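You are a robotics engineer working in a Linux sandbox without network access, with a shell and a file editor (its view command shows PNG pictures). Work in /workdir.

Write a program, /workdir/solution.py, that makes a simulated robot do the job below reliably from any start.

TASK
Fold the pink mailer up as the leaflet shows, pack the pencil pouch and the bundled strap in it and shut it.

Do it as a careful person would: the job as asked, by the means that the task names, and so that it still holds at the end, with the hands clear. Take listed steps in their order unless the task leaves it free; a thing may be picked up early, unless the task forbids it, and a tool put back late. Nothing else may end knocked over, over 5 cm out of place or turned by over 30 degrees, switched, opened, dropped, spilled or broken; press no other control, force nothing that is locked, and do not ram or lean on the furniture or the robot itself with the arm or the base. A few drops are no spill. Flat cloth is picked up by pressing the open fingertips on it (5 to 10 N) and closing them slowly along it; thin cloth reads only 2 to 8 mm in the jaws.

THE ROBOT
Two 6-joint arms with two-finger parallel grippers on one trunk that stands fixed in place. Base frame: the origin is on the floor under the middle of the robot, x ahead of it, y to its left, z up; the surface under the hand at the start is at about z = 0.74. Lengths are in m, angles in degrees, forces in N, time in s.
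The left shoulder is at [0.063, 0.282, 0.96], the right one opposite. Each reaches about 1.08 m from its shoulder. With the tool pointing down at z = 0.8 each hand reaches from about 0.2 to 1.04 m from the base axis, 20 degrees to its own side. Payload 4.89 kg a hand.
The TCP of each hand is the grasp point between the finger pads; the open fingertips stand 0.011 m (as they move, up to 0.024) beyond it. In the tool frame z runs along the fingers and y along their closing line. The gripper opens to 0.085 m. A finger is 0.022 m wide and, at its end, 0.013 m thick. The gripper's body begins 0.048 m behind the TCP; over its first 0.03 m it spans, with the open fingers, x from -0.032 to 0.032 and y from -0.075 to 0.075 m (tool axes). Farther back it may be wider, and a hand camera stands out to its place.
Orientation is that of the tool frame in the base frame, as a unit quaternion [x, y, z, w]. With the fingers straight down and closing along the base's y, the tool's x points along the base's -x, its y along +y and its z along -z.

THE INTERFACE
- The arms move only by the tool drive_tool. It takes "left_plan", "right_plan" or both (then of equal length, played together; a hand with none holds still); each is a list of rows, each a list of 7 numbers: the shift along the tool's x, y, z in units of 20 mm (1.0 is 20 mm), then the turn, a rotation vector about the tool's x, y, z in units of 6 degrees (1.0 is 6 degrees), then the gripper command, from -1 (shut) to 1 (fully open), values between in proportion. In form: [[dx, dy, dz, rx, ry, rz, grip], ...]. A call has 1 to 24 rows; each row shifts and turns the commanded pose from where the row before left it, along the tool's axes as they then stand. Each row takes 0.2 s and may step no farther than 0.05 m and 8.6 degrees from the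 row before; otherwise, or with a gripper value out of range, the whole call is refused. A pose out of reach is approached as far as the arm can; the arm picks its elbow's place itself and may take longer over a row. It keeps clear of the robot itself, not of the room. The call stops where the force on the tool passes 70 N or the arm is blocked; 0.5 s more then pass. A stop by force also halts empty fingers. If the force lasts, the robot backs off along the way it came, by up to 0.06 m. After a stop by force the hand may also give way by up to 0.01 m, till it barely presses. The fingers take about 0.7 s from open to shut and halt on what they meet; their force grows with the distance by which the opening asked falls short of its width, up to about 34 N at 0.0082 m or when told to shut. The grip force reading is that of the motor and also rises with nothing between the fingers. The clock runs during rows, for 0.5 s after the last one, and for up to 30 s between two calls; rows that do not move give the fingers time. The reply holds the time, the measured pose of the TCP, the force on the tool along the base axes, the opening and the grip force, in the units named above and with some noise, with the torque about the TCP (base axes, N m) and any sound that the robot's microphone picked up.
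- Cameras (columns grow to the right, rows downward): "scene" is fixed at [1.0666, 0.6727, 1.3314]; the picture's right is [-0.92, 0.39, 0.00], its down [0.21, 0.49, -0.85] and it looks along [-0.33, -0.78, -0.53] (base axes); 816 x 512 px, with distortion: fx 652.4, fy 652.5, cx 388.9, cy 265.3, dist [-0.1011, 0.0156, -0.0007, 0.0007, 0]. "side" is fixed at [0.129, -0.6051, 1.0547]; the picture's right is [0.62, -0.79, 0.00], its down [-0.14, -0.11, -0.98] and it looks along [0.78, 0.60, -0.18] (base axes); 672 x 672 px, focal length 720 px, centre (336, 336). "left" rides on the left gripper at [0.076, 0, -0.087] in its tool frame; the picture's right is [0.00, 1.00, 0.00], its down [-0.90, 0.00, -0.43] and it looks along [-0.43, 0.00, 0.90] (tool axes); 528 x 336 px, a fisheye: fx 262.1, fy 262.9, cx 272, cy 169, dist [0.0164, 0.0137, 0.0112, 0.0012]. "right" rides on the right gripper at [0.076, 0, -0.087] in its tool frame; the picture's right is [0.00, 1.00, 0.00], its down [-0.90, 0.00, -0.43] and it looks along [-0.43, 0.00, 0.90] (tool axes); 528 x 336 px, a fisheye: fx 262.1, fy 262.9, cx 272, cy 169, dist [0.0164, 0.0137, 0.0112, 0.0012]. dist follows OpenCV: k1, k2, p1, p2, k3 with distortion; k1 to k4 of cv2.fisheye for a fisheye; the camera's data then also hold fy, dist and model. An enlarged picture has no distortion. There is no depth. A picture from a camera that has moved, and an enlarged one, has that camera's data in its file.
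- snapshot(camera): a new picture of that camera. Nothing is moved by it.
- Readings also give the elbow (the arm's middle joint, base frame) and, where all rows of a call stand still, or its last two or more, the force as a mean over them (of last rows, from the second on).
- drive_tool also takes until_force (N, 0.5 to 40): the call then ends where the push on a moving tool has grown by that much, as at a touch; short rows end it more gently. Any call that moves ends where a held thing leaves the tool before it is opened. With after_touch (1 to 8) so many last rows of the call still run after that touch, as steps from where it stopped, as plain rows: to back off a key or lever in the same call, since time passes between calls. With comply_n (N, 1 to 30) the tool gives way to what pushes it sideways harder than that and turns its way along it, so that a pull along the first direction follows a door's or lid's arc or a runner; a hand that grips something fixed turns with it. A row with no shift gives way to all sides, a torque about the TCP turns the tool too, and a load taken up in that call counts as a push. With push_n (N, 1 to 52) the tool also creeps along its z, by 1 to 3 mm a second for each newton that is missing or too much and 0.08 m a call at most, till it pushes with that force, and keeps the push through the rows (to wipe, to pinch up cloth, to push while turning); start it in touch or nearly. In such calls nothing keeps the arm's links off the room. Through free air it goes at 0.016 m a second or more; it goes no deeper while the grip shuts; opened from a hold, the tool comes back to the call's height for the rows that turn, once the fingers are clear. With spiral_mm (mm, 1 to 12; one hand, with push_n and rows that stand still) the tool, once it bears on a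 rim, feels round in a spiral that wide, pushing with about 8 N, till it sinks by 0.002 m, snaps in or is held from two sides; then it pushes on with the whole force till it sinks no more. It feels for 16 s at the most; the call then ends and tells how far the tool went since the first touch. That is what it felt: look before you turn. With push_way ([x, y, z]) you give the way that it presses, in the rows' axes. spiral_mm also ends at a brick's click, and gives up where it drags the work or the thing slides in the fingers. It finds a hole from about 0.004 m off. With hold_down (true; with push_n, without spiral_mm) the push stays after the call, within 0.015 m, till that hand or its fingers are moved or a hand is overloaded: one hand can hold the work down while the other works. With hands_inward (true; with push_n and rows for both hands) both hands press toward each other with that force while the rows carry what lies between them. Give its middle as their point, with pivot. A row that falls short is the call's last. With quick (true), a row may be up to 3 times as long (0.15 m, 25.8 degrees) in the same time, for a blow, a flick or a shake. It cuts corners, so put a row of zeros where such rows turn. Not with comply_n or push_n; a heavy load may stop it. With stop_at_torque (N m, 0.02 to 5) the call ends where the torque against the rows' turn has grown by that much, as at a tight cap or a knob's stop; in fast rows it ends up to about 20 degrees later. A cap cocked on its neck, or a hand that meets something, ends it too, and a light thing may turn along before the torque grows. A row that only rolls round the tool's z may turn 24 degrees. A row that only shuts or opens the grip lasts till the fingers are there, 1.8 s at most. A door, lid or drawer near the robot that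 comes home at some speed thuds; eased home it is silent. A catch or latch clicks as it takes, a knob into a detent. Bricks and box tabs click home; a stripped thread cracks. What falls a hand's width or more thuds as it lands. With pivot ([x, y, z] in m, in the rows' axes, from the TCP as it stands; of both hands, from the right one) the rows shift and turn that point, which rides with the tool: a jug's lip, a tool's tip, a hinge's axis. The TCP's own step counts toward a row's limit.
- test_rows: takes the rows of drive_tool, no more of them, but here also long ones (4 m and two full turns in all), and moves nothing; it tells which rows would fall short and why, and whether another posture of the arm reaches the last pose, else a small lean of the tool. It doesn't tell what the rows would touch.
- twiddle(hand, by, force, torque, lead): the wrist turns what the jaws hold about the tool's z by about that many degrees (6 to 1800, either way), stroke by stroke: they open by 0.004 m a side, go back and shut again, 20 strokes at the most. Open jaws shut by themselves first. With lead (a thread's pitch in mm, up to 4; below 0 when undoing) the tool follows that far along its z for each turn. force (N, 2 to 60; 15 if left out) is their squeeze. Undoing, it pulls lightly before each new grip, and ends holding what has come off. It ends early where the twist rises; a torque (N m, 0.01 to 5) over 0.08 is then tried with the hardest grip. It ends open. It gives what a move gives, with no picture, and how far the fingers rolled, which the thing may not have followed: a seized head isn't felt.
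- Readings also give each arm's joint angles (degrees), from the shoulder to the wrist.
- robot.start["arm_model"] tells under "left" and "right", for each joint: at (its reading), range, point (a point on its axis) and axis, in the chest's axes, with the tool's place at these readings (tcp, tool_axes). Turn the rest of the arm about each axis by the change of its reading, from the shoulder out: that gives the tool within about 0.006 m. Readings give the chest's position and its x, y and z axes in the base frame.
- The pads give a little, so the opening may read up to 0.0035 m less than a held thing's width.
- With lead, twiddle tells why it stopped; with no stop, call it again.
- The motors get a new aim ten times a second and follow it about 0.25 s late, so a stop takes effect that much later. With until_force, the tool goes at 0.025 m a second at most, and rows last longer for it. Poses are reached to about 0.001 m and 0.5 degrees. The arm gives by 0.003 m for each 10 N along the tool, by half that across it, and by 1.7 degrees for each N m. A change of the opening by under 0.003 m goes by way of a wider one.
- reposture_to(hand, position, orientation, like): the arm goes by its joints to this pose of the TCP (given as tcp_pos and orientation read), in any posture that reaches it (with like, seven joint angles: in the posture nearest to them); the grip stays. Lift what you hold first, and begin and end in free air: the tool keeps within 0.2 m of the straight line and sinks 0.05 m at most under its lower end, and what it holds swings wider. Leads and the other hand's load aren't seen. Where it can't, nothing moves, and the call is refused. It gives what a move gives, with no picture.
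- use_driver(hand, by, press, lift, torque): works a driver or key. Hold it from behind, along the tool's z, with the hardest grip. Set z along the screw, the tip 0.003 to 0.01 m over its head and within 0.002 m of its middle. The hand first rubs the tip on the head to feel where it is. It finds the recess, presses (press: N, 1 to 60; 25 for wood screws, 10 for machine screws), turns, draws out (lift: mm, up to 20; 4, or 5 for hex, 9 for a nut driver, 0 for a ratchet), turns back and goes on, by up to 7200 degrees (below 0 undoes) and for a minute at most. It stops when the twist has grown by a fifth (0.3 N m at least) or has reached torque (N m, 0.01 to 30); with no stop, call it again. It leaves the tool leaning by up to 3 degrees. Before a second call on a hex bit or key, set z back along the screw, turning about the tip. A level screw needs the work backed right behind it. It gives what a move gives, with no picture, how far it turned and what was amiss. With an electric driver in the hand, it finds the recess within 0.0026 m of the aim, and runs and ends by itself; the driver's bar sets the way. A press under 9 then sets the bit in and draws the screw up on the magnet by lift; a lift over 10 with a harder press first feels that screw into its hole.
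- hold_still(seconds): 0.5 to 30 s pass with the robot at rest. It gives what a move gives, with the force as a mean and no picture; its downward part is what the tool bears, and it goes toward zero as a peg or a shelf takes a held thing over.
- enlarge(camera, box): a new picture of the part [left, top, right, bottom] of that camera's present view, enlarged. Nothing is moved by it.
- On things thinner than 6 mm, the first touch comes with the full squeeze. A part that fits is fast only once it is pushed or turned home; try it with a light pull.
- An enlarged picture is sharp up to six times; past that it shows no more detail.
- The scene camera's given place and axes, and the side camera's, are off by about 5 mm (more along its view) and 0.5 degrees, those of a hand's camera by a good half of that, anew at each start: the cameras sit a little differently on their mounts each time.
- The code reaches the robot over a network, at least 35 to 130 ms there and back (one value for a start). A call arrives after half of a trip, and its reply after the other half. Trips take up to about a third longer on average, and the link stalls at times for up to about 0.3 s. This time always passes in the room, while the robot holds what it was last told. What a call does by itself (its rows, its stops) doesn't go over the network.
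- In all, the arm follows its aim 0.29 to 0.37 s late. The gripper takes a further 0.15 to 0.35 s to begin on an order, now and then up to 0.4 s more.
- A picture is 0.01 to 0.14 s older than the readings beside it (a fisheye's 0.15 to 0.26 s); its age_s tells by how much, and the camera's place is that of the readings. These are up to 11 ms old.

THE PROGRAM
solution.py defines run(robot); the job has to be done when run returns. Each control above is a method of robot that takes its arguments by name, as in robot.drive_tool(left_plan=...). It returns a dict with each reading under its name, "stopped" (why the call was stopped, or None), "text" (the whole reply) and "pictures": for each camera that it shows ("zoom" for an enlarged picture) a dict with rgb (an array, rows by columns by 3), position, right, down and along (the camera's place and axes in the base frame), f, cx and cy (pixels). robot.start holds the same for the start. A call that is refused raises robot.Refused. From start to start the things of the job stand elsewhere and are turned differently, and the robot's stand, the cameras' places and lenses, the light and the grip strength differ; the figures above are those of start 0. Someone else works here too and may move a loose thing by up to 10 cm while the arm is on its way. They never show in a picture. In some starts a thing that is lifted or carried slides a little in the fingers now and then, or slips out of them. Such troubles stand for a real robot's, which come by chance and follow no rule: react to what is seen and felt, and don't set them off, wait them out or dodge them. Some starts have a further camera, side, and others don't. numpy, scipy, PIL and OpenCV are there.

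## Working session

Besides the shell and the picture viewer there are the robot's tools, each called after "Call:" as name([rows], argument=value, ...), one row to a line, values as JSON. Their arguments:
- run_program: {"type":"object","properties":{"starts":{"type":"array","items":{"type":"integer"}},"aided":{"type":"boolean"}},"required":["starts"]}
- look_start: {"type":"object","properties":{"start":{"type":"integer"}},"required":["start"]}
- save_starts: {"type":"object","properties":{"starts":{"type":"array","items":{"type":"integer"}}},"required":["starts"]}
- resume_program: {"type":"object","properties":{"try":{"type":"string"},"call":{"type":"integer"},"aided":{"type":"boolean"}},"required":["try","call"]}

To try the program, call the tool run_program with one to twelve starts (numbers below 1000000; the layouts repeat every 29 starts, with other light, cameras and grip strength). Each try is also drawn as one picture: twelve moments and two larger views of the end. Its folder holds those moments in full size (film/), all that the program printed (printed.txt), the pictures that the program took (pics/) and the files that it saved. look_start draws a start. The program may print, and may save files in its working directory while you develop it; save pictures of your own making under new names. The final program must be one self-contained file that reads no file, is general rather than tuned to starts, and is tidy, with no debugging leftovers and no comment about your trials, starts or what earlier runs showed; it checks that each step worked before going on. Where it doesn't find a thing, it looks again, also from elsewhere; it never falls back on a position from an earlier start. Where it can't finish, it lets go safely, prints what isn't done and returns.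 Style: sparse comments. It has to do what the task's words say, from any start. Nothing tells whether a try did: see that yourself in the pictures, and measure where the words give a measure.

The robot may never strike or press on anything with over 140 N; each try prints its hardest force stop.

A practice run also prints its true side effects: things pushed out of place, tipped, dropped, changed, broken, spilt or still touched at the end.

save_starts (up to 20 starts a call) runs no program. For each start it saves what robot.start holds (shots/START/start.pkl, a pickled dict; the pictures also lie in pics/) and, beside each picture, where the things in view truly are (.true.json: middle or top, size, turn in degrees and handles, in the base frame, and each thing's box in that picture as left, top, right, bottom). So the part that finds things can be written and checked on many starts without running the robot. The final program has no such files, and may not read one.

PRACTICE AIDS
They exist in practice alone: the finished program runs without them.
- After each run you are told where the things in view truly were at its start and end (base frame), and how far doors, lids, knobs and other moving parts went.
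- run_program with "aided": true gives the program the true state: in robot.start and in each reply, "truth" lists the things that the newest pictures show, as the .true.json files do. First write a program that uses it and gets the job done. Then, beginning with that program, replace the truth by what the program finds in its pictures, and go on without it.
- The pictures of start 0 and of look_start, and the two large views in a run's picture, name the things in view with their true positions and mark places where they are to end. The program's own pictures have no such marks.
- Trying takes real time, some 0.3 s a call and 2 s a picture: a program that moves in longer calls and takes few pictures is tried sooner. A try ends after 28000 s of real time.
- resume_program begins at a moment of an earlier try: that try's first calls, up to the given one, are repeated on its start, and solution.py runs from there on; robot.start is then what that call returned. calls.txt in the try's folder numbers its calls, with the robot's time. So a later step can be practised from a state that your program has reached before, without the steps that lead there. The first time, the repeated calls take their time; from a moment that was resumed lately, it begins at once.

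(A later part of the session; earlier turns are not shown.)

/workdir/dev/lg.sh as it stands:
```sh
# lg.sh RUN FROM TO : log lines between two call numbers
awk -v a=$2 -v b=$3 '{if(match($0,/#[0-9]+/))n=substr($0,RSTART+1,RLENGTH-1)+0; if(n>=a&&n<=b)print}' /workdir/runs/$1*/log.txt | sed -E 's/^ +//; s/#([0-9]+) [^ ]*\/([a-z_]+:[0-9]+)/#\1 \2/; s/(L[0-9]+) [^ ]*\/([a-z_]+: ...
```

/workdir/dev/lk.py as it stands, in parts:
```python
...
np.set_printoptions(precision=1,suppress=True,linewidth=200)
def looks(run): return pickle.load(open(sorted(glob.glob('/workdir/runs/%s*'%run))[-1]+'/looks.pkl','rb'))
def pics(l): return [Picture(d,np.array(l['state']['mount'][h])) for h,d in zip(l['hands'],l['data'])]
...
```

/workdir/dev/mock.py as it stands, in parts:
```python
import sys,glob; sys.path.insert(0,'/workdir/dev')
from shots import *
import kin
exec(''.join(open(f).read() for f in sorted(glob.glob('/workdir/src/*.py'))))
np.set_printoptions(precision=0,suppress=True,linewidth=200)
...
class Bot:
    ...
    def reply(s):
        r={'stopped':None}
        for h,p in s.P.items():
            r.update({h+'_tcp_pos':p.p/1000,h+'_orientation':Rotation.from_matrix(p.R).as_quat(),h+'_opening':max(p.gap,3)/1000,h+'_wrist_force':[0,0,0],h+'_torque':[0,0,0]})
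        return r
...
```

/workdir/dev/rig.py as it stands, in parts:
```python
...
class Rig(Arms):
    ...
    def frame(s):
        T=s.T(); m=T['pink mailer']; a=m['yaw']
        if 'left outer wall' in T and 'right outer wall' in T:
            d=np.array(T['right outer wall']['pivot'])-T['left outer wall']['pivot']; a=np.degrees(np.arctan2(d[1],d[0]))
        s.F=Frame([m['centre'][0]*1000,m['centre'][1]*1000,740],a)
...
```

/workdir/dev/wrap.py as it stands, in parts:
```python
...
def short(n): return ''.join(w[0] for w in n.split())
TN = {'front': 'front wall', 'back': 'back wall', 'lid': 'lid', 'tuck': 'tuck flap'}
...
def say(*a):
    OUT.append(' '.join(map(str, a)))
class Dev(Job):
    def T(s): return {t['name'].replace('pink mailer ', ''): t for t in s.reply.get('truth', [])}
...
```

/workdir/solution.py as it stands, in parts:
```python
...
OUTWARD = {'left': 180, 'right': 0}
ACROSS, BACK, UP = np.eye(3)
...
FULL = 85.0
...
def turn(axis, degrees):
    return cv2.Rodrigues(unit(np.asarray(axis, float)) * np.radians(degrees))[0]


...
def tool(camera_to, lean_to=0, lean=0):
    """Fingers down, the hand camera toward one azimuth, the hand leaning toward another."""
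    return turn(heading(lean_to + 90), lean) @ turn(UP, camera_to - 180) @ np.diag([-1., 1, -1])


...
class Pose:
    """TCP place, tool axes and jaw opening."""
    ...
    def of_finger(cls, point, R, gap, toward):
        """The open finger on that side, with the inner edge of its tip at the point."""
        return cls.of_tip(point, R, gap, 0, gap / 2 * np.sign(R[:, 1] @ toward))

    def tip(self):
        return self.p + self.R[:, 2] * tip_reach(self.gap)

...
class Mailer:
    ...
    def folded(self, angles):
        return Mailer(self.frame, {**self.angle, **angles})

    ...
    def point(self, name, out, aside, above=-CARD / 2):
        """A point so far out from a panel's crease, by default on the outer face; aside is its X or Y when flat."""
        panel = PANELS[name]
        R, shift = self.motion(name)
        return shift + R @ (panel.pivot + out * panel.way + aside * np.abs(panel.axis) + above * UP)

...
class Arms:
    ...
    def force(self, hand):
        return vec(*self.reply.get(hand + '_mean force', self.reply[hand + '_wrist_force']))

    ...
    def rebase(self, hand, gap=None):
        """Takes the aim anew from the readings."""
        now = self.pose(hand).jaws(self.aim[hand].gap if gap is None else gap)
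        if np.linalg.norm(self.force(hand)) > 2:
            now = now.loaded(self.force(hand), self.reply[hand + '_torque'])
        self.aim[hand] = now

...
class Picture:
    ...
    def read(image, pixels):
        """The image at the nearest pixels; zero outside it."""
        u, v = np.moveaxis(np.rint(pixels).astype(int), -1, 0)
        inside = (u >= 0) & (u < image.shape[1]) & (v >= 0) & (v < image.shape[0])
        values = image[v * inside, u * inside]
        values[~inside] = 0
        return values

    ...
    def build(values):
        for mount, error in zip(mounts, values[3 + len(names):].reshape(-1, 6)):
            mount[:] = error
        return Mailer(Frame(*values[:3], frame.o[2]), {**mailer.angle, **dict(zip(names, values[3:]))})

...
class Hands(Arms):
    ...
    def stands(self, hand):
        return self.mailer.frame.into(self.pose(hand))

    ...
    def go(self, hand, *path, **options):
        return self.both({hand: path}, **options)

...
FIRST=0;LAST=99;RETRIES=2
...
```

Call:
run_program(starts=[3,10,12,2], aided=true)

```text
start 3: the program ran to its end; ended at 465 s after 222 calls; force stops 0; side effects: none; picture: runs/062_start3/film.png
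truly, at the start (base frame, m): pink mailer middle [0.749, 0.101, 0.741], turned -94.0 degrees; pencil pouch middle [0.968, 0.3, 0.749], turned -123.0 degrees; pink mailer inside top [0.753, 0.101, 0.743], turned -94.0 degrees; bundled strap middle [0.779, -0.179, 0.748], turned -32.0 degrees; pink mailer left front ear middle [0.674, 0.217, 0.741], turned to -0.0 degrees (shut 90.0, open 0.0); pivot pin middle [0.715, -0.27, 0.763], turned -90.0 degrees; pink mailer right inner wall middle [0.737, -0.084, 0.741], turned to 0.0 degrees (shut 90.0, open 0.0); pink mailer right front ear middle [0.66, -0.005, 0.741], turned to -0.0 degrees (shut 90.0, open 0.0); pink mailer right wall top middle [0.739, -0.052, 0.741], turned to 0.0 degrees (shut 90.0, open 0.0); pink mailer left inner wall middle [0.76, 0.286, 0.741], turned to 0.0 degrees (shut 90.0, open 0.0); ball grip middle [0.715, -0.355, 0.758], turned -90.0 degrees; pink mailer left wall top middle [0.758, 0.254, 0.741], turned to 0.0 degrees (shut 90.0, open 0.0); return spring middle [0.785, -0.27, 0.755], turned -90.0 degrees; pink mailer left outer wall middle [0.756, 0.221, 0.741], turned to -0.0 degrees (shut 90.0, open 0.0); pink mailer right outer wall middle [0.741, -0.019, 0.741], turned to -0.0 degrees (shut 90.0, open 0.0); pink mailer front wall middle [0.666, 0.106, 0.741], turned to 0.0 degrees (shut 90.0, open 0.0)
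truly, at the end (base frame, m): pink mailer middle [0.706, 0.162, 0.741], turned -53.0 degrees; pencil pouch middle [0.968, 0.3, 0.749], turned -123.0 degrees; pink mailer inside top [0.709, 0.164, 0.743], turned -53.0 degrees; bundled strap middle [0.779, -0.179, 0.748], turned -32.0 degrees; pink mailer left lid wing middle [0.731, 0.307, 0.84], turned to 0.8 degrees (shut 90.0, open 0.0); pink mailer tuck flap middle [0.822, 0.249, 0.908], turned to 1.0 degrees (shut 90.0, open 0.0); pink mailer left front ear middle [0.614, 0.207, 0.777], turned to 82.2 degrees (shut 90.0, open 0.0); pink mailer lid middle [0.792, 0.226, 0.839], turned to 0.1 degrees (shut 90.0, open 0.0); pink mailer left back ear middle [0.688, 0.264, 0.777], turned to 79.3 degrees (shut 90.0, open 0.0); pink mailer front wall middle [0.652, 0.121, 0.767], turned to 61.9 degrees (shut 90.0, open 0.0); press ram middle [0.865, -0.27, 0.791], turned -90.0 degrees; pink mailer left outer wall middle [0.634, 0.258, 0.742], turned to 0.5 degrees (shut 90.0, open 0.0); pink mailer back wall middle [0.76, 0.203, 0.768], turned to 61.3 degrees (shut 90.0, open 0.0); pink mailer left wall top middle [0.614, 0.285, 0.742], turned to 0.4 degrees (shut 90.0, open 0.0); return spring middle [0.785, -0.27, 0.755], turned -90.0 degrees; pivot pin middle [0.715, -0.27, 0.763], turned -90.0 degrees
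truly, parts that move: pink mailer left front ear turns from 90 (shut) to 0 (open) degrees: -0 at the start, -1.2 to 153.5 on the way, 82.2 at the end; pink mailer right inner wall turns from 90 (shut) to 0 (open) degrees: 0 at the start, -0.1 to 11.6 on the way, -0.1 at the end; pink mailer right front ear turns from 90 (shut) to 0 (open) degrees: -0 at the start, -16 to 1.3 on the way, -1 at the end; pink mailer right wall top turns from 90 (shut) to 0 (open) degrees: 0 at the start, 0 to 45.1 on the way, 43.9 at the end; pink mailer left inner wall turns from 90 (shut) to 0 (open) degrees: 0 at the start, 0 to 0.3 on the way, 0.2 at the end; pink mailer left wall top turns from 90 (shut) to 0 (open) degrees: 0 at the start, 0 to 0.5 on the way, 0.4 at the end; pink mailer left outer wall turns from 90 (shut) to 0 (open) degrees: -0 at the start, -0 to 5.3 on the way, 0.5 at the end; pink mailer right outer wall turns from 90 (shut) to 0 (open) degrees: -0 at the start, -0.1 to 2.8 on the way, 0 at the end
TROUBLE #165 the right outer panel is folded by only 5 degrees ['first_side:1024', 'require:724'] box 0.3 -0.4 y-0.3 t0 | lfe=79 lbe=72 rfe=-4 rbe=58 rw=-3 ro=0 rt=45 ri=-0
TROUBLE #216 the right front ear panel is folded by only 0 degrees ['first_side:1017', 'fold_ears:931', 'require:724'] box -1.0 -1.5 y-0.2 t0 | f=62 b=61 lfe=91 lbe=102 rbe=77

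start 10: the program ran to its end; ended at 745 s after 356 calls; force stops 0; side effects: none; picture: runs/062_start10/film.png
truly, at the start (base frame, m): pink mailer middle [0.638, -0.105, 0.741], turned -21.0 degrees; pencil pouch middle [0.589, 0.25, 0.749], turned 11.0 degrees; pink mailer inside top [0.639, -0.101, 0.743], turned -21.0 degrees; bundled strap middle [0.905, -0.102, 0.748], turned 78.0 degrees; pink mailer front wall middle [0.608, -0.183, 0.741], turned to 0.0 degrees (shut 90.0, open 0.0); pink mailer right front ear middle [0.712, -0.222, 0.741], turned to -0.0 degrees (shut 90.0, open 0.0); leaflet middle [0.837, 0.279, 0.873], turned -42.0 degrees; pink mailer right outer wall middle [0.75, -0.148, 0.741], turned to -0.0 degrees (shut 90.0, open 0.0); pink mailer right wall top middle [0.781, -0.16, 0.741], turned to 0.0 degrees (shut 90.0, open 0.0); pink mailer left front ear middle [0.505, -0.142, 0.741], turned to -0.0 degrees (shut 90.0, open 0.0); pink mailer right inner wall middle [0.811, -0.172, 0.741], turned to 0.0 degrees (shut 90.0, open 0.0); pink mailer tuck flap middle [0.726, 0.122, 0.741], turned to -0.0 degrees (shut 90.0, open 0.0); pivot pin middle [0.838, -0.322, 0.763], turned -45.0 degrees; pink mailer left lid wing middle [0.603, 0.086, 0.741], turned to 0.0 degrees (shut 90.0, open 0.0); pink mailer left outer wall middle [0.525, -0.062, 0.741], turned to -0.0 degrees (shut 90.0, open 0.0); pink mailer back wall middle [0.668, -0.027, 0.741], turned to -0.0 degrees (shut 90.0, open 0.0)
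truly, at the end (base frame, m): pink mailer middle [0.542, -0.063, 0.741], turned -80.0 degrees; pencil pouch middle [0.535, -0.063, 0.752], turned -79.0 degrees; pink mailer inside top [0.545, -0.063, 0.743], turned -80.0 degrees; bundled strap middle [0.535, -0.065, 0.769], turned 101.0 degrees; pink mailer right lid wing middle [0.554, -0.14, 0.82], turned to 96.2 degrees (shut 90.0, open 0.0); pink mailer right wall top middle [0.557, -0.15, 0.801], turned to 87.2 degrees (shut 90.0, open 0.0); pink mailer left lid wing middle [0.526, 0.015, 0.82], turned to 88.8 degrees (shut 90.0, open 0.0); pink mailer left wall top middle [0.526, 0.023, 0.801], turned to 88.4 degrees (shut 90.0, open 0.0); pink mailer right outer wall middle [0.558, -0.153, 0.771], turned to 89.5 degrees (shut 90.0, open 0.0); pink mailer right front ear middle [0.526, -0.155, 0.771], turned to 89.4 degrees (shut 90.0, open 0.0); pink mailer left front ear middle [0.495, 0.017, 0.771], turned to 89.4 degrees (shut 90.0, open 0.0); pink mailer right inner wall middle [0.556, -0.146, 0.772], turned to 92.1 degrees (shut 90.0, open 0.0); pink mailer left outer wall middle [0.525, 0.026, 0.771], turned to 89.5 degrees (shut 90.0, open 0.0); pink mailer left inner wall middle [0.527, 0.019, 0.772], turned to 90.9 degrees (shut 90.0, open 0.0); pink mailer right back ear middle [0.586, -0.144, 0.769], turned to 89.5 degrees (shut 90.0, open 0.0); pink mailer left back ear middle [0.555, 0.028, 0.769], turned to 89.5 degrees (shut 90.0, open 0.0)
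truly, parts that move: pink mailer front wall turns from 90 (shut) to 0 (open) degrees: 0 at the start, 0 to 94.9 on the way, 87.1 at the end; pink mailer right front ear turns from 90 (shut) to 0 (open) degrees: -0 at the start, -1.2 to 140.5 on the way, 89.4 at the end; pink mailer right outer wall turns from 90 (shut) to 0 (open) degrees: -0 at the start, -0.2 to 90.3 on the way, 89.5 at the end; pink mailer right wall top turns from 90 (shut) to 0 (open) degrees: 0 at the start, 0 to 91 on the way, 87.2 at the end; pink mailer left front ear turns from 90 (shut) to 0 (open) degrees: -0 at the start, -1.2 to 149.6 on the way, 89.4 at the end; pink mailer right inner wall turns from 90 (shut) to 0 (open) degrees: 0 at the start, 0 to 108.9 on the way, 92.1 at the end; pink mailer tuck flap turns from 90 (shut) to 0 (open) degrees: -0 at the start, -0 to 134.7 on the way, 53.1 at the end; pink mailer left lid wing turns from 90 (shut) to 0 (open) degrees: 0 at the start, 0 to 172 on the way, 88.8 at the end
TROUBLE #271 a flap catches on a wall ['close:1203', 'shut:1227', 'steer:1221'] box 1.5 -2.6 y-1.3 t0 | f=86 b=91 l=14 t=108 lfe=89 lbe=90 lw=90 lo=90 lt=92 li=88 rw=91 rt=88
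TROUBLE #310 a flap catches on a wall ['close:1203', 'shut:1231', 'steer:1221'] box 1.8 4.1 y0.0 t0 | f=88 b=91 l=60 t=98 lw=88 lt=90 rfe=89 rbe=90 rw=94 ro=90 rt=88 ri=92
TROUBLE #356 the lid panel is folded by only 47 degrees ['close:1203', 'shut:1237', 'require:724'] box -1.1 1.4 y0.2 t0 | lfe=89 lbe=90 lw=89 lo=90 lt=88 li=91 rfe=89 rbe=90 rw=96 ro=90 rt=87 ri=92

start 12: the program ran to its end; ended at 600 s after 289 calls; force stops 0; side effects: none; picture: runs/062_start12/film.png
truly, at the start (base frame, m): pink mailer middle [0.718, 0.108, 0.741], turned -111.0 degrees; pencil pouch middle [0.997, 0.234, 0.749], turned -94.0 degrees; pink mailer inside top [0.722, 0.106, 0.743], turned -111.0 degrees; bundled strap middle [0.916, -0.169, 0.748], turned -32.0 degrees; pink mailer left front ear middle [0.682, 0.241, 0.741], turned to -0.0 degrees (shut 90.0, open 0.0); pivot pin middle [0.715, -0.32, 0.763], turned -90.0 degrees; pink mailer right inner wall middle [0.65, -0.065, 0.741], turned to 0.0 degrees (shut 90.0, open 0.0); pink mailer front wall middle [0.641, 0.138, 0.741], turned to 0.0 degrees (shut 90.0, open 0.0); pink mailer left outer wall middle [0.762, 0.22, 0.741], turned to -0.0 degrees (shut 90.0, open 0.0); ball grip middle [0.715, -0.405, 0.758], turned -90.0 degrees; pink mailer left wall top middle [0.774, 0.251, 0.741], turned to 0.0 degrees (shut 90.0, open 0.0); pink mailer left inner wall middle [0.786, 0.281, 0.741], turned to 0.0 degrees (shut 90.0, open 0.0); return spring middle [0.785, -0.32, 0.755], turned -90.0 degrees; pink mailer right wall top middle [0.662, -0.035, 0.741], turned to 0.0 degrees (shut 90.0, open 0.0); press ram middle [0.865, -0.32, 0.791], turned -90.0 degrees; pink mailer right outer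 wall middle [0.674, -0.004, 0.741], turned to -0.0 degrees (shut 90.0, open 0.0)
truly, at the end (base frame, m): pink mailer middle [0.664, 0.07, 0.741], turned -83.0 degrees; pencil pouch middle [0.66, 0.067, 0.752], turned -83.0 degrees; pink mailer inside top [0.668, 0.071, 0.743], turned -83.0 degrees; bundled strap middle [0.659, 0.069, 0.769], turned 97.0 degrees; pink mailer left wall top middle [0.654, 0.157, 0.8], turned to 93.1 degrees (shut 90.0, open 0.0); pink mailer right wall top middle [0.674, -0.017, 0.801], turned to 89.2 degrees (shut 90.0, open 0.0); pink mailer left outer wall middle [0.653, 0.161, 0.771], turned to 89.5 degrees (shut 90.0, open 0.0); pink mailer left front ear middle [0.621, 0.154, 0.771], turned to 89.4 degrees (shut 90.0, open 0.0); pink mailer right outer wall middle [0.674, -0.02, 0.771], turned to 89.5 degrees (shut 90.0, open 0.0); pink mailer right front ear middle [0.642, -0.02, 0.771], turned to 89.4 degrees (shut 90.0, open 0.0); pink mailer left lid wing middle [0.655, 0.15, 0.777], turned to 89.0 degrees (shut 90.0, open 0.0); pink mailer left inner wall middle [0.654, 0.154, 0.771], turned to 86.1 degrees (shut 90.0, open 0.0); pink mailer right inner wall middle [0.673, -0.013, 0.772], turned to 90.1 degrees (shut 90.0, open 0.0); pink mailer right lid wing middle [0.674, -0.008, 0.777], turned to 90.6 degrees (shut 90.0, open 0.0); pink mailer left back ear middle [0.683, 0.161, 0.769], turned to 89.5 degrees (shut 90.0, open 0.0); pink mailer right back ear middle [0.703, -0.013, 0.769], turned to 89.5 degrees (shut 90.0, open 0.0)
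truly, parts that move: pink mailer left front ear turns from 90 (shut) to 0 (open) degrees: -0 at the start, -1.5 to 156 on the way, 89.4 at the end; pink mailer right inner wall turns from 90 (shut) to 0 (open) degrees: 0 at the start, 0 to 109.4 on the way, 90.1 at the end; pink mailer front wall turns from 90 (shut) to 0 (open) degrees: 0 at the start, 0 to 97 on the way, 85.8 at the end; pink mailer left outer wall turns from 90 (shut) to 0 (open) degrees: -0 at the start, -0.1 to 90.4 on the way, 89.5 at the end; pink mailer left wall top turns from 90 (shut) to 0 (open) degrees: 0 at the start, 0 to 94.5 on the way, 93.1 at the end; pink mailer left inner wall turns from 90 (shut) to 0 (open) degrees: 0 at the start, 0 to 102.6 on the way, 86.1 at the end; pink mailer right wall top turns from 90 (shut) to 0 (open) degrees: 0 at the start, 0 to 92.1 on the way, 89.2 at the end; pink mailer right outer wall turns from 90 (shut) to 0 (open) degrees: -0 at the start, -0 to 90.5 on the way, 89.5 at the end
done box 0.9 -0.2 y-0.7 t0 | lfe=89 lbe=90 lw=89 lo=90 lt=93 li=86 rfe=89 rbe=90 rw=91 ro=90 rt=89 ri=90

start 2: the program ran to its end; ended at 507 s after 241 calls; force stops 0; side effects: none; picture: runs/062_start2/film.png
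truly, at the start (base frame, m): pink mailer middle [0.642, -0.134, 0.741], turned -98.0 degrees; pencil pouch middle [0.853, 0.101, 0.749], turned 6.0 degrees; pink mailer inside top [0.646, -0.135, 0.743], turned -98.0 degrees; bundled strap middle [0.89, -0.322, 0.748], turned 102.0 degrees; pink mailer left inner wall middle [0.669, 0.049, 0.741], turned to 0.0 degrees (shut 90.0, open 0.0); pink mailer right front ear middle [0.544, -0.232, 0.741], turned to -0.0 degrees (shut 90.0, open 0.0); pink mailer left wall top middle [0.664, 0.017, 0.741], turned to 0.0 degrees (shut 90.0, open 0.0); pink mailer right wall top middle [0.619, -0.286, 0.741], turned to 0.0 degrees (shut 90.0, open 0.0); pink mailer right inner wall middle [0.614, -0.318, 0.741], turned to 0.0 degrees (shut 90.0, open 0.0); pink mailer right outer wall middle [0.624, -0.253, 0.741], turned to -0.0 degrees (shut 90.0, open 0.0); pink mailer left outer wall middle [0.659, -0.015, 0.741], turned to -0.0 degrees (shut 90.0, open 0.0); pink mailer front wall middle [0.559, -0.122, 0.741], turned to 0.0 degrees (shut 90.0, open 0.0); pink mailer left front ear middle [0.577, -0.012, 0.741], turned to -0.0 degrees (shut 90.0, open 0.0); pink mailer left back ear middle [0.739, -0.036, 0.741], turned to 0.0 degrees (shut 90.0, open 0.0); pink mailer right back ear middle [0.706, -0.256, 0.741], turned to 0.0 degrees (shut 90.0, open 0.0); pivot pin middle [0.665, -0.47, 0.763], turned -90.0 degrees
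truly, at the end (base frame, m): pink mailer middle [0.639, -0.035, 0.741], turned -48.0 degrees; pencil pouch middle [0.853, 0.101, 0.749], turned 6.0 degrees; pink mailer inside top [0.642, -0.033, 0.743], turned -48.0 degrees; bundled strap middle [0.89, -0.322, 0.748], turned 102.0 degrees; pink mailer tuck flap middle [0.707, 0.026, 0.928], turned to 1.0 degrees (shut 90.0, open 0.0); pink mailer left lid wing middle [0.628, 0.09, 0.851], turned to 1.0 degrees (shut 90.0, open 0.0); pink mailer lid middle [0.696, 0.016, 0.851], turned to -0.1 degrees (shut 90.0, open 0.0); pink mailer right lid wing middle [0.763, -0.06, 0.851], turned to 0.8 degrees (shut 90.0, open 0.0); pink mailer left front ear middle [0.548, 0.003, 0.776], turned to 84.8 degrees (shut 90.0, open 0.0); pink mailer left back ear middle [0.604, 0.059, 0.774], turned to 75.7 degrees (shut 90.0, open 0.0); pink mailer front wall middle [0.591, -0.079, 0.769], turned to 68.3 degrees (shut 90.0, open 0.0); pink mailer back wall middle [0.684, 0.005, 0.771], turned to 78.7 degrees (shut 90.0, open 0.0); pink mailer left outer wall middle [0.558, 0.054, 0.742], turned to 0.7 degrees (shut 90.0, open 0.0); pink mailer left wall top middle [0.537, 0.079, 0.742], turned to 1.2 degrees (shut 90.0, open 0.0); pink mailer right back ear middle [0.727, -0.079, 0.774], turned to 80.4 degrees (shut 90.0, open 0.0); pink mailer left inner wall middle [0.515, 0.103, 0.744], turned to 1.2 degrees (shut 90.0, open 0.0)
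truly, parts that move: pink mailer left inner wall turns from 90 (shut) to 0 (open) degrees: 0 at the start, 0 to 1.3 on the way, 1.2 at the end; pink mailer right front ear turns from 90 (shut) to 0 (open) degrees: -0 at the start, -1.2 to 8.2 on the way, 1 at the end; pink mailer left wall top turns from 90 (shut) to 0 (open) degrees: 0 at the start, 0 to 1.6 on the way, 1.2 at the end; pink mailer right wall top turns from 90 (shut) to 0 (open) degrees: 0 at the start, 0 to 63.9 on the way, 52.5 at the end; pink mailer right inner wall turns from 90 (shut) to 0 (open) degrees: 0 at the start, -0.1 to 11.8 on the way, 0.2 at the end; pink mailer right outer wall turns from 90 (shut) to 0 (open) degrees: -0 at the start, -0 to 2.8 on the way, 0.9 at the end; pink mailer left outer wall turns from 90 (shut) to 0 (open) degrees: -0 at the start, -0.1 to 5.5 on the way, 0.7 at the end; pink mailer front wall turns from 90 (shut) to 0 (open) degrees: 0 at the start, 0 to 97.7 on the way, 68.3 at the end
TROUBLE #169 the right outer panel is folded by only 5 degrees ['first_side:1024', 'require:724'] box -0.9 1.0 y0.1 t0 | lfe=79 lbe=60 rfe=-1 rbe=58 ro=0 rt=46 ri=0
TROUBLE #234 the right hand did not get to its place ['first_side:1020', 'roll_side:993', 'go:616', 'both:613'] box 2.6 4.3 y3.3 t2 | f=83 b=79 lfe=106 lbe=79 rfe=1 rbe=80
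```

```bash
cd /workdir; dev/lg.sh 062_start3 100 124 140; echo;  dev/lg.sh 062_start2 104 118 140; echo; dev/lg.sh 062_start12 100 116 140; tail -3 runs/062_start3*/log.txt | cut -c1-200
```

```text
#100 clasp_ears:940 l [-88 8 21] w2.9 F [0 0 -3] 0.4 1.0 y-0.2 t0 | f=75 b=73 lfe=89 lbe=89  
#101 clasp_ears:941 r [32 -63 35] w50.0 F [0 -0 0] 0.5 0.0 y0.1 t0 | f=75 b=73 lfe=89 lbe=90  
#102 clasp_ears:941 r [63 -78 81] w50.0 F [-0 -0 -0] 0.5 0.0 y0.2 t0 | f=75 b=73 lfe=89 lbe=90  
#103 clasp_ears:943 r [221 -30 171] w0.2 F [0 0 -1] 0.5 0.0 y-0.3 t0 | f=75 b=73 lfe=89 lbe=90 rw=-3  
SEE #105 L12 clasp_ears:943 True [0.88, 0.89] 0.6 -1.0 y-0.4 t0 | f=75 b=73 lfe=89 lbe=90 rw=-3(0)
#106 fold_ears:921 r [173 117 58] w0.2 F [-0 0 0] 0.6 -1.0 y-0.4 t0 | f=75 b=73 lfe=89 lbe=90 rbe=-12 rw=-3  
#107 fold_ears:921 r [120 117 14] w0.2 F [-1 -0 -0] 0.6 -1.0 y0.0 t0 | f=75 b=73 lfe=89 lbe=90 rbe=-12 rw=-3  
#108 fold_ears:922 r [69 37 21] w0.2 F [2 -1 1] -2.6 1.9 y1.3 t0 | f=74 b=73 lfe=92 lbe=92 rbe=144 rw=-3  
#109 fold_ears:924 r [177 28 56] w0.2 F [-0 1 0] 0.5 1.0 y0.7 t1 | f=74 b=73 lfe=90 lbe=90 rbe=75  
#110 fold_ears:921 r [176 -90 60] w0.2 F [0 -1 0] -0.5 1.0 y0.4 t1 | f=74 b=73 lfe=90 lbe=90  
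#111 fold_ears:921 r [120 -88 16] w0.2 F [-0 -1 0] 0.5 0.0 y0.4 t1 | f=74 b=73 lfe=90 lbe=90  
#112 fold_ears:922 r [73 -38 20] w0.2 F [4 -1 1] -30.8 7.6 y12.1 t3 | f=92 b=81 lfe=120 lbe=130 rbe=75  
#113 fold_ears:924 r [177 -29 54] w0.2 F [-1 -1 0] -14.2 16.4 y12.1 t2 | f=81 b=74 lfe=103 lbe=109  
#114 fold_ears:929 r [219 -31 171] w0.2 F [0 1 1] -14.2 15.4 y11.6 t2 | f=81 b=74 lfe=103 lbe=109 rfe=1 rbe=75  
SEE #116 L13 fold_ears:929 True [0.31, 0.25, 0.86, 0.86] 1.3 -1.1 y-0.3 t2 | f=81(75) b=74(70) lfe=103(90) lbe=109(90) rfe=1(75) rbe=75
#117 square_walls:952 l [-72 4 20] w3.5 F [-0 -1 3] 0.1 -1.9 y-1.3 t1 | f=81 b=74 lfe=104 lbe=109 rfe=1 rbe=75  
#118 square_walls:952 l [-72 4 19] w3.5 F [-0 -1 7] -0.0 -2.9 y-2.3 t0 | f=82 b=75 lfe=106 lbe=111 rfe=1 rbe=75  
#119 square_walls:952 l [-71 4 19] w3.5 F [2 -1 10] -0.0 -2.9 y-2.3 t0 | f=82 b=76 lfe=106 lbe=112 rfe=1 rbe=75  
#120 square_walls:952 l [-70 4 17] w3.5 F [5 -4 14] -0.0 -2.9 y-1.3 t0 | f=83 b=78 lfe=108 lbe=113 rfe=1 rbe=75  
#121 square_walls:952 l [-72 5 14] w3.5 F [2 4 14] -4.8 4.9 y3.7 t0 | f=87 b=82 lfe=111 lbe=120 rfe=1 rbe=75  
#122 square_walls:952 l [-71 6 13] w3.5 F [1 4 16] -5.7 6.1 y4.7 t0 | f=88 b=84 lfe=112 lbe=121 rfe=1 rbe=75  
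#123 square_walls:952 l [-71 5 9] w3.5 F [-1 4 16] -8.3 8.6 y7.7 t0 | f=92 b=88 lfe=113 lbe=125 rfe=1 rbe=75  
#124 square_walls:952 l [-71 5 8] w3.5 F [-1 3 17] -8.3 8.6 y7.7 t0 | f=93 b=90 lfe=114 lbe=126 rfe=1 rbe=75  

SEE #105 L12 clasp_ears:943 True [0.93, 0.93] 1.0 -0.5 y-0.3 t0 | f=76 b=73 lfe=90 lbe=90
#106 fold_ears:921 r [174 116 58] w0.1 F [0 1 1] 1.0 -0.5 y-0.3 t0 | f=76 b=73 lfe=90 lbe=90 rbe=-14  
#107 fold_ears:921 r [121 113 14] w0.1 F [-0 0 0] 1.0 -0.5 y0.3 t0 | f=76 b=73 lfe=90 lbe=90 rbe=-14  
#108 fold_ears:922 r [69 35 21] w0.1 F [2 -1 -0] 0.1 0.5 y0.6 t0 | f=76 b=73 lfe=91 lbe=91 rbe=147  
#109 fold_ears:924 r [177 25 58] w0.1 F [0 0 -0] 1.1 0.5 y0.6 t0 | f=76 b=73 lfe=90 lbe=90 rbe=75  
#110 fold_ears:921 r [176 -88 59] w0.1 F [-0 0 -0] 1.1 0.5 y0.2 t0 | f=76 b=73 lfe=90 lbe=90  
#111 fold_ears:921 r [123 -89 17] w0.1 F [1 -0 0] 1.1 0.5 y0.2 t0 | f=76 b=73 lfe=90 lbe=90  
#112 fold_ears:922 r [73 -37 20] w0.1 F [3 1 1] -33.7 11.3 y12.1 t3 | f=89 b=80 lfe=125 lbe=129 rbe=75  
#113 fold_ears:924 r [178 -28 54] w0.1 F [-0 0 0] -26.5 19.1 y20.7 t4 | f=83 b=72 lfe=114 lbe=124  
#114 fold_ears:929 r [218 -30 168] w0.1 F [0 0 -1] -27.5 19.2 y20.6 t4 | f=83 b=72 lfe=114 lbe=124 rfe=-0 rbe=75  
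SEE #116 L13 fold_ears:929 True [0.17, 0.15, 0.86, 0.86] 0.3 -2.7 y0.2 t4 | f=83(76) b=72(69) lfe=114(90) lbe=124(90) rfe=-0(75) rbe=75
#117 square_walls:952 l [-60 7 19] w2.9 F [1 -0 2] -0.8 -0.1 y1.0 t3 | f=85 b=74 lfe=115 lbe=126 rfe=-0 rbe=75  
#118 square_walls:952 l [-60 6 17] w2.9 F [1 -1 1] -1.4 1.2 y2.4 t1 | f=86 b=76 lfe=116 lbe=128 rfe=-0 rbe=75  

#100 clasp_ears:941 r [30 -63 36] w50.2 F [-0 0 0] 0.8 1.2 y-0.1 t0 | f=75 b=73 lfe=89 lbe=89 lw=-3  
#101 clasp_ears:941 r [60 -78 82] w50.2 F [-0 -0 -1] 0.8 1.2 y-0.1 t0 | f=75 b=73 lfe=89 lbe=89 lw=-3  
#102 clasp_ears:943 r [221 -28 170] w0.1 F [-0 -0 -0] 0.8 1.2 y0.1 t0 | f=75 b=73 lfe=89 lbe=89 lw=-3  
SEE #104 L12 clasp_ears:943 True [0.94, 0.94] 1.0 -1.5 y-0.3 t0 | f=75 b=73 lfe=89 lbe=89 lw=-3(0)
#105 fold_ears:921 r [175 117 59] w0.1 F [0 -1 0] 1.0 -1.5 y-0.3 t0 | f=75 b=73 lfe=89 lbe=89 lw=-3 rbe=-10  
#106 fold_ears:921 r [120 117 14] w0.1 F [-0 0 1] 1.0 -1.5 y-0.1 t0 | f=75 b=73 lfe=89 lbe=89 lw=-3 rbe=-10  
#107 fold_ears:922 r [67 36 20] w0.1 F [1 -0 1] -2.0 -1.3 y-0.4 t0 | f=75 b=74 lfe=92 lbe=92 rbe=155  
#108 fold_ears:924 r [176 28 55] w0.1 F [-0 0 -1] -2.0 -1.3 y-0.4 t0 | f=75 b=74 lfe=92 lbe=92 lw=-3 rbe=80  
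#109 fold_ears:921 r [176 -92 60] w0.1 F [0 -0 0] -2.0 -1.3 y-0.7 t0 | f=75 b=74 lfe=92 lbe=92 lw=-3  
#110 fold_ears:921 r [121 -90 15] w0.1 F [0 -1 1] -2.0 -1.3 y-0.7 t0 | f=75 b=74 lfe=91 lbe=92 lw=-3  
#111 fold_ears:922 r [72 -38 21] w0.1 F [1 1 -0] -4.1 -2.2 y-1.0 t0 | f=75 b=75 lfe=94 lbe=94 rfe=140 rbe=80  
#112 fold_ears:924 r [178 -29 55] w0.1 F [-0 0 0] -4.1 -2.2 y-1.0 t0 | f=75 b=75 lfe=94 lbe=94 lw=-3 rfe=71  
#113 fold_ears:929 r [220 -31 169] w0.1 F [0 -0 1] -3.1 -2.3 y-1.3 t0 | f=75 b=75 lfe=93 lbe=93 lw=-3 rfe=71 rbe=80  
SEE #115 L13 fold_ears:929 True [0.91, 0.91] 1.6 -1.8 y-0.7 t0 | f=75 b=75 lfe=93(90) lbe=93(90) lw=-3(0) rfe=71(75) rbe=80(75)
#116 square_walls:952 l [-83 4 22] w3.0 F [-1 -1 8] 1.6 -0.8 y-0.7 t0 | f=76 b=75 lfe=93 lbe=93 lw=-3 rfe=71 rbe=80  
  #221  l [-84. -22.  76.] w24.5 F [ 0. -0. -0.] box -1.3 1.4 y-1.5 t0 | f=62 b=61 lfe=82 lbe=79 rbe=77  
  #222  l [-84. -21. 250.] w24.5 F [ 1. -0. -0.] box -1.3 1.4 y-1.5 t0 | f=62 b=61 lfe=82 lbe=79  
END real 748
```

```bash
cd /workdir; dev/lg.sh 062_start10 240 318 150 | sed -E 's/ (lfe|lbe|rfe|rbe|ro|lo|li|ri|lt|rt)=[0-9()]+//g' | grep -vE 'fold_tuck|first_flaps:11(7|8)|close:1(19|200)' | head -60; grep -E 'fold_wing|shut' runs/062_start12*/log.txt | sed -E 's/^ +#([0-9]+) [^ ]*:([0-9]+) /\2 /; s/ (lfe|lbe|rfe|rbe|ro|lo|li|ri|lt|rt)=[0-9()]+//g; s/\. +/ /g; s/\.\]/]/g; s/\[ +/[/g' | cut -c1-110
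```

```text
#242 fold_wing:1170 l [-171 91 144] w0.2 F [1 -0 1] -1.0 0.0 y0.1 t1 | b=86 t=69  
#243 fold_wing:1170 l [-118 91 110] w0.2 F [-0 -0 -0] -1.0 0.0 y-0.3 t1 | b=86 t=69  
#244 fold_wing:1171 l [-43 48 100] w0.2 F [-3 -4 0] -1.0 4.2 y-1.9 t1 | b=86 t=69 lw=172  
#245 fold_wing:1172 l [-145 32 129] w0.2 F [-1 -0 0] -1.0 0.0 y-0.5 t1 | b=86 t=69 lw=90  
STEP 9 folding the other wing and shutting the lid #251 t517
#260 fold_wing:1170 r [172 93 138] w0.0 F [0 -0 -0] 2.9 2.5 y-0.9 t1 | f=86 b=86 t=69 lw=90  
#261 fold_wing:1170 r [118 91 109] w0.0 F [0 0 1] 2.9 2.5 y-0.5 t1 | f=86 b=86 lw=90  
#262 fold_wing:1171 r [44 50 104] w0.0 F [1 -2 1] 2.2 3.7 y0.1 t2 | l=-6 t=69 lw=90 rw=172  
#263 fold_wing:1172 r [146 33 133] w0.0 F [0 -0 -0] 2.9 2.5 y-0.9 t1 | f=86 b=88 lw=90 rw=91  
#264 close:1201 r [218 -30 174] w0.0 F [1 -0 0] 2.9 2.5 y-0.9 t1 | f=86 b=88 t=69 lw=90  
SEE #266 L29 close:1201 True [0.88, 0.88] 2.4 1.3 y-0.3 t1 | f=86 b=88(84) t=69 lw=90(101)
#268 shut:1225 r [20 55 225] w42.5 F [-1 -0 -0] 2.4 1.3 y-0.3 t1 | f=86 b=88 t=69 lw=90 rw=91  
#269 shut:1225 r [24 51 182] w42.5 F [-0 -0 1] 2.4 1.3 y-0.3 t1 | f=86 b=88 t=71 lw=90 rw=91  
#270 shut:1226 r [25 49 153] w42.7 F [0 -0 2] 1.2 0.6 y-0.3 t0 | f=86 b=88 t=110 lw=90 rw=91  
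#271 shut:1227 r [24 6 129] w53.5 F [2 9 8] 1.5 -2.6 y-1.3 t0 | f=86 b=91 l=14 t=108 lw=90 rw=91  
TROUBLE #271 a flap catches on a wall ['close:1203', 'shut:1227', 'steer:1221'] 1.5 -2.6 y-1.3 t0 | f=86 b=91 l=14 t=108 lw=90 lt=
#272  r [23 0 130] w78.9 F [0 3 2] 2.2 0.3 y-0.3 t1 | f=86 b=91 l=11 t=69 lw=90 rw=91  
#273  r [24 -8 188] w78.9 F [1 -0 0] 2.2 0.3 y-0.3 t1 | f=86 b=91 l=8 t=69 lw=90 rw=91  
#274  r [25 -5 249] w78.9 F [-0 1 0] 2.2 0.3 y-0.3 t1 | f=86 b=91 l=8 t=69 lw=90 rw=91  
#275  l [-86 -10 44] w34.5 F [0 0 -0] 1.2 0.6 y-0.3 t0 | f=86 b=91 l=8 t=69 lw=90 rw=91  
#276  l [-92 -48 91] w34.5 F [-0 0 1] 1.2 0.6 y-0.3 t0 | f=86 b=91 l=8 t=69 lw=90 rw=91  
#277  l [-83 -51 247] w34.5 F [-1 1 -1] 1.2 0.6 y-0.3 t0 | f=86 b=91 l=8 t=69 lw=90 rw=91  
#279  l [-221 -31 252] w0.2 F [0 -1 0] 1.2 0.6 y-0.6 t0 | t=69 lw=90 rw=91  
#280  l [-223 -31 170] w0.2 F [-0 0 -0] 1.2 0.6 y-0.6 t0 | lw=90 rw=91  
SEE #283 L30  True [0.85, 0.87] -0.1 0.1 y0.1 t0 | lw=90(101) rw=91(94)
#292 fold_wing:1170 r [168 68 146] w0.0 F [-0 0 0] 1.7 1.1 y0.0 t1 | f=86 b=91 l=8 t=69 lw=90 rw=91  
#293 fold_wing:1170 r [116 72 116] w0.0 F [0 -1 0] 1.7 1.1 y0.0 t1 | f=86 b=91 l=8 lw=90 rw=91  
#294 fold_wing:1171 r [43 35 101] w0.0 F [-1 -1 0] 0.9 2.3 y-0.3 t1 | l=1 lw=90 rw=169  
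#295 fold_wing:1172 r [149 14 128] w0.0 F [0 0 0] 0.9 2.3 y-0.3 t1 | f=86 b=91 l=5 lw=90 rw=94  
#296 close:1201 r [219 -32 169] w0.0 F [-0 -0 0] 0.9 2.3 y0.0 t1 | f=86 b=91 l=5 t=69 lw=90  
SEE #298 L32 close:1201 True [0.91, 0.9] 1.3 2.2 y0.0 t1 | f=86 b=91 l=5(7) t=69 lw=90(101)
#300 shut:1225 r [17 21 220] w42.3 F [-1 -0 -1] 1.1 1.2 y0.0 t1 | f=86 b=91 l=5 t=69 lw=90 rw=94  
#301 shut:1225 r [22 23 180] w42.3 F [-0 0 0] 1.1 1.2 y0.0 t1 | f=86 b=91 l=6 t=71 lw=90 rw=94  
#302 shut:1226 r [23 24 152] w42.3 F [0 -0 2] 1.3 2.2 y0.0 t0 | f=86 b=91 l=8 t=106 lw=90 rw=94  
#303 shut:1227 r [23 -5 125] w41.6 F [-1 0 3] 1.1 1.2 y0.0 t0 | f=86 b=91 l=29 t=109 lw=85 rw=94  
#304 shut:1228 l [-86 -5 46] w27.7 F [0 -0 0] 1.1 1.2 y0.0 t0 | f=86 b=91 l=29 t=109 lw=85 rw=94  
#305 shut:1228 l [-89 -65 108] w27.7 F [0 0 0] 1.1 1.2 y0.0 t0 | f=86 b=91 l=29 t=109 lw=85 rw=94  
#306 shut:1229 l [-209 -66 106] w27.7 F [1 -0 -0] 1.1 1.2 y0.0 t0 | f=86 b=91 l=29 t=109 lw=85 rw=94  
#307 shut:1230 r [22 -14 114] w46.2 F [0 0 2] 1.1 1.2 y0.0 t0 | f=86 b=91 l=37 t=104 lw=88 rw=94  STOP
#308 shut:1230 r [21 -20 103] w42.1 F [0 1 2] 0.8 0.2 y0.0 t0 | f=86 b=91 l=47 t=107 lw=88 rw=94  
#309 shut:1231 r [21 -22 97] w45.7 F [0 -2 2] 1.5 3.1 y0.0 t0 | f=86 b=91 l=52 t=100 lw=88 rw=94  STOP
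#310 shut:1231 r [22 -25 88] w44.6 F [1 0 10] 1.8 4.1 y0.0 t0 | f=88 b=91 l=60 t=98 lw=88 rw=94  
TROUBLE #310 a flap catches on a wall ['close:1203', 'shut:1231', 'steer:1221'] 1.8 4.1 y0.0 t0 | f=88 b=91 l=60 t=98 lw=88 rw=94 
#311  l [-209 -68 108] w51.9 F [0 -0 0] 1.8 4.1 y0.0 t0 | f=88 b=91 l=60 t=98 lw=88 rw=94  
#312  l [-211 -108 152] w51.9 F [-0 -0 0] 1.8 4.1 y0.0 t0 | f=88 b=91 l=60 t=98 lw=88 rw=94  
#313  l [-212 -109 250] w51.9 F [-0 -1 -1] 1.8 4.1 y0.0 t0 | f=88 b=91 l=60 t=98 lw=88 rw=94  
#314  r [22 -26 94] w69.6 F [-0 -0 1] 0.8 4.3 y0.0 t0 | f=87 b=91 l=51 t=88 lw=88 rw=94  
#315  r [22 -46 140] w69.6 F [-0 0 0] 2.3 -6.3 y-2.0 t0 | f=87 b=91 l=35 t=69 lw=88 rw=94  
#316  r [19 -41 251] w69.6 F [-0 -1 2] 2.3 -6.3 y-2.0 t0 | f=87 b=91 l=35 t=69 lw=88 rw=94  
#318  l [-220 -28 251] w0.2 F [0 1 -0] 2.3 -6.3 y-1.9 t0 | t=69 lw=88 rw=94  
1170 r [168 91 142] w0.0 F [-1 -0 0] box 1.7 -0.3 y-0.1 t0 | b=86 l=2 t=69  
1170 r [116 93 111] w0.0 F [0 1 -0] box 0.7 -0.2 y-0.4 t0 | b=86 l=2 t=69  
1171 r [45 50 102] w0.0 F [4 -5 -0] box 2.2 4.7 y2.9 t0 | b=86 l=3 t=69 lw=-4 rw=172  
1172 r [145 36 133] w0.0 F [-1 1 0] box 0.8 0.8 y-0.4 t0 | b=86 l=3 t=69 rw=91  
STEP 9 folding the other wing and shutting the lid #256 t527
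1170 l [-170 91 141] w0.0 F [-1 1 0] box -1.9 2.1 y0.7 t1 | f=86 b=86 l=1 t=68 rw=91  
1170 l [-116 90 112] w0.0 F [0 -0 0] box -1.9 2.1 y0.7 t1 | f=86 b=86 l=1 rw=91  
1171 l [-44 51 104] w0.0 F [-1 -1 0] box -1.7 3.0 y-0.3 t2 | l=-5 t=68 lw=171 rw=91  
1172 l [-144 35 134] w0.0 F [-0 1 -1] box -1.9 2.1 y-0.3 t1 | f=86 b=86 l=-1 lw=88 rw=91  
1225 l [-22 63 224] w41.6 F [-0 0 -0] box -1.9 -0.2 y0.0 t1 | f=86 b=86 t=68 lw=88 rw=91  
1225 l [-22 60 185] w41.6 F [0 -0 -0] box -1.9 -0.2 y0.0 t1 | f=86 b=86 t=68 lw=88 rw=91  
1226 l [-22 54 156] w42.5 F [-1 -0 2] box -1.9 -0.2 y0.0 t0 | f=86 b=86 t=108 lw=88 rw=91  
1227 l [-22 1 126] w43.1 F [-0 -0 3] box -1.9 -0.2 y0.0 t0 | f=86 b=86 l=32 t=109 lw=88 rw=91  
1228 r [86 -5 43] w27.7 F [0 0 1] box -0.9 -0.3 y0.0 t0 | f=86 b=86 l=32 t=109 lw=88 rw=91  
1228 r [87 -65 110] w27.7 F [0 1 0] box -0.9 -0.3 y0.0 t0 | f=86 b=86 l=32 t=110 lw=88 rw=91  
1229 r [207 -66 109] w27.7 F [-0 -0 1] box -1.9 -0.2 y0.0 t0 | f=86 b=86 l=32 t=110 lw=88 rw=91  
1230 l [-22 -13 102] w43.2 F [-0 -1 4] box -1.9 -0.2 y0.0 t0 | f=86 b=87 l=50 t=111 lw=88 rw=91  
1231 l [-22 -20 83] w43.2 F [0 -2 4] box -1.7 1.8 y0.0 t0 | f=86 b=87 l=67 t=107 lw=88 rw=91  
1232 l [-22 -45 79] w84.6 F [-0 -0 0] box -1.0 -1.3 y0.0 t0 | f=86 b=91 l=65 t=101 lw=88 rw=91  
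1233 l [-22 -51 58] w85.0 F [2 1 6] box -1.0 -1.3 y0.0 t0 | f=86 b=91 l=92 t=88 lw=89 rw=91  
1234 l [-21 -52 146] w84.6 F [-0 -0 -0] box -1.0 -1.3 y0.0 t0 | f=86 b=91 l=92 t=88 lw=89 rw=91  
1236 l [-221 -30 170] w0.1 F [0 -0 0] box -1.0 -1.3 y-0.3 t0 | lw=89 rw=91  
SEE #289 L31 close:1203/shut:1236 True [0.86, 0.86] box 0.9 -0.2 y-0.7 t0 | lw=89 rw=91
```

```bash
cd /workdir; cat > dev/build.py <<'E'
# build.py [final] | [from RUN STEP] [look IDX CALL] [exp FILE] [last N] [retries N]
import sys,glob,pickle
a=sys.argv[1:]; src=''.join(open(f).read() for f in sorted(glob.glob('/workdir/src/*.py')))
opt=lambda k,d:int(a[a.index(k)+1]) if k in a else d
if 'final' not in a:
    st,first=None,0
    if 'from' in a:
        i=a.index('from'); d=sorted(glob.glob('/workdir/runs/%s*'%a[i+1]))[-1]; first=int(a[i+2]); st=pickle.load(open(d+'/states.pkl','rb'))[first]
        if 'look' in a:
            i=a.index('look'); st.update(pickle.load(open(d+'/looks.pkl','rb'))[int(a[i+1])]['state'],n=int(a[i+2]))
        print('resume',d,'call',st['n'])
    src+='\nSTATE=%r\nFIRST=%d;LAST=%d;RETRIES=%d\n'%(st,first,opt('last',99),opt('retries',0))+open('/workdir/dev/wrap.py').read()
    if 'exp' in a: src+=open('/workdir/'+a[a.index('exp')+1]).read()
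open('/workdir/solution.py','w').write(src)
E
cat > tmp/e.py <<'E'
def snap(s,tag):
    from PIL import Image
    for c in ('left',):
        Image.fromarray(s.robot.snapshot(camera=c)['pictures'][c]['rgb']).save('x_%s_%s.png'%(tag,c))
def exp(s):
    s.rebase('left',0); s.rebase('right',42); hand='right'; aside=22
    def on_lid(slope, out, lean, gap=FULL):
        return Pose.of_finger(s.lid(slope)[0].point('lid', out, aside), tool(OUTWARD[hand], 270, lean), gap, BACK)
    def astride(slope, tuck, lean, gap=42):
        mailer = s.lid(slope)[0].folded({'tuck': tuck})
        lid, flap = ([mailer.point(name, out, aside) for out in (0, 1)] for name in ('lid', 'tuck'))
        span = flap[0] - lid[0] + gap * turn(ACROSS, lean) @ BACK
        return on_lid(slope, np.linalg.solve(np.c_[lid[1] - lid[0], flap[0] - flap[1]][1:], span[1:])[0], lean, gap)
    for a in range(92,124,4):
        s.go(hand,astride(a,108,(a-92)/4),step=8); T=s.T()
        say(a,'LF',s.force('left')@s.mailer.frame.R,s.reply['left_torque'],s.stands('left').tip(),{short(k):round(T[v]['now'],1) for k,v in TN.items() if v in T and k in('left wing','left outer','right outer','right wing','lid','back')})
        if a in (104,120): snap(s,a)
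    from PIL import Image
    print({k:v for k,v in s.T().items() if k in('left lid wing','left wall top','left inner wall')})
Dev.steps=lambda s:[('x',lambda:exp(s),[])]*10
LAST=FIRST
E
python dev/build.py from 062_start10 9 look 30 270 exp tmp/e.py
```

```text
resume /workdir/runs/062_start10 call 270
```

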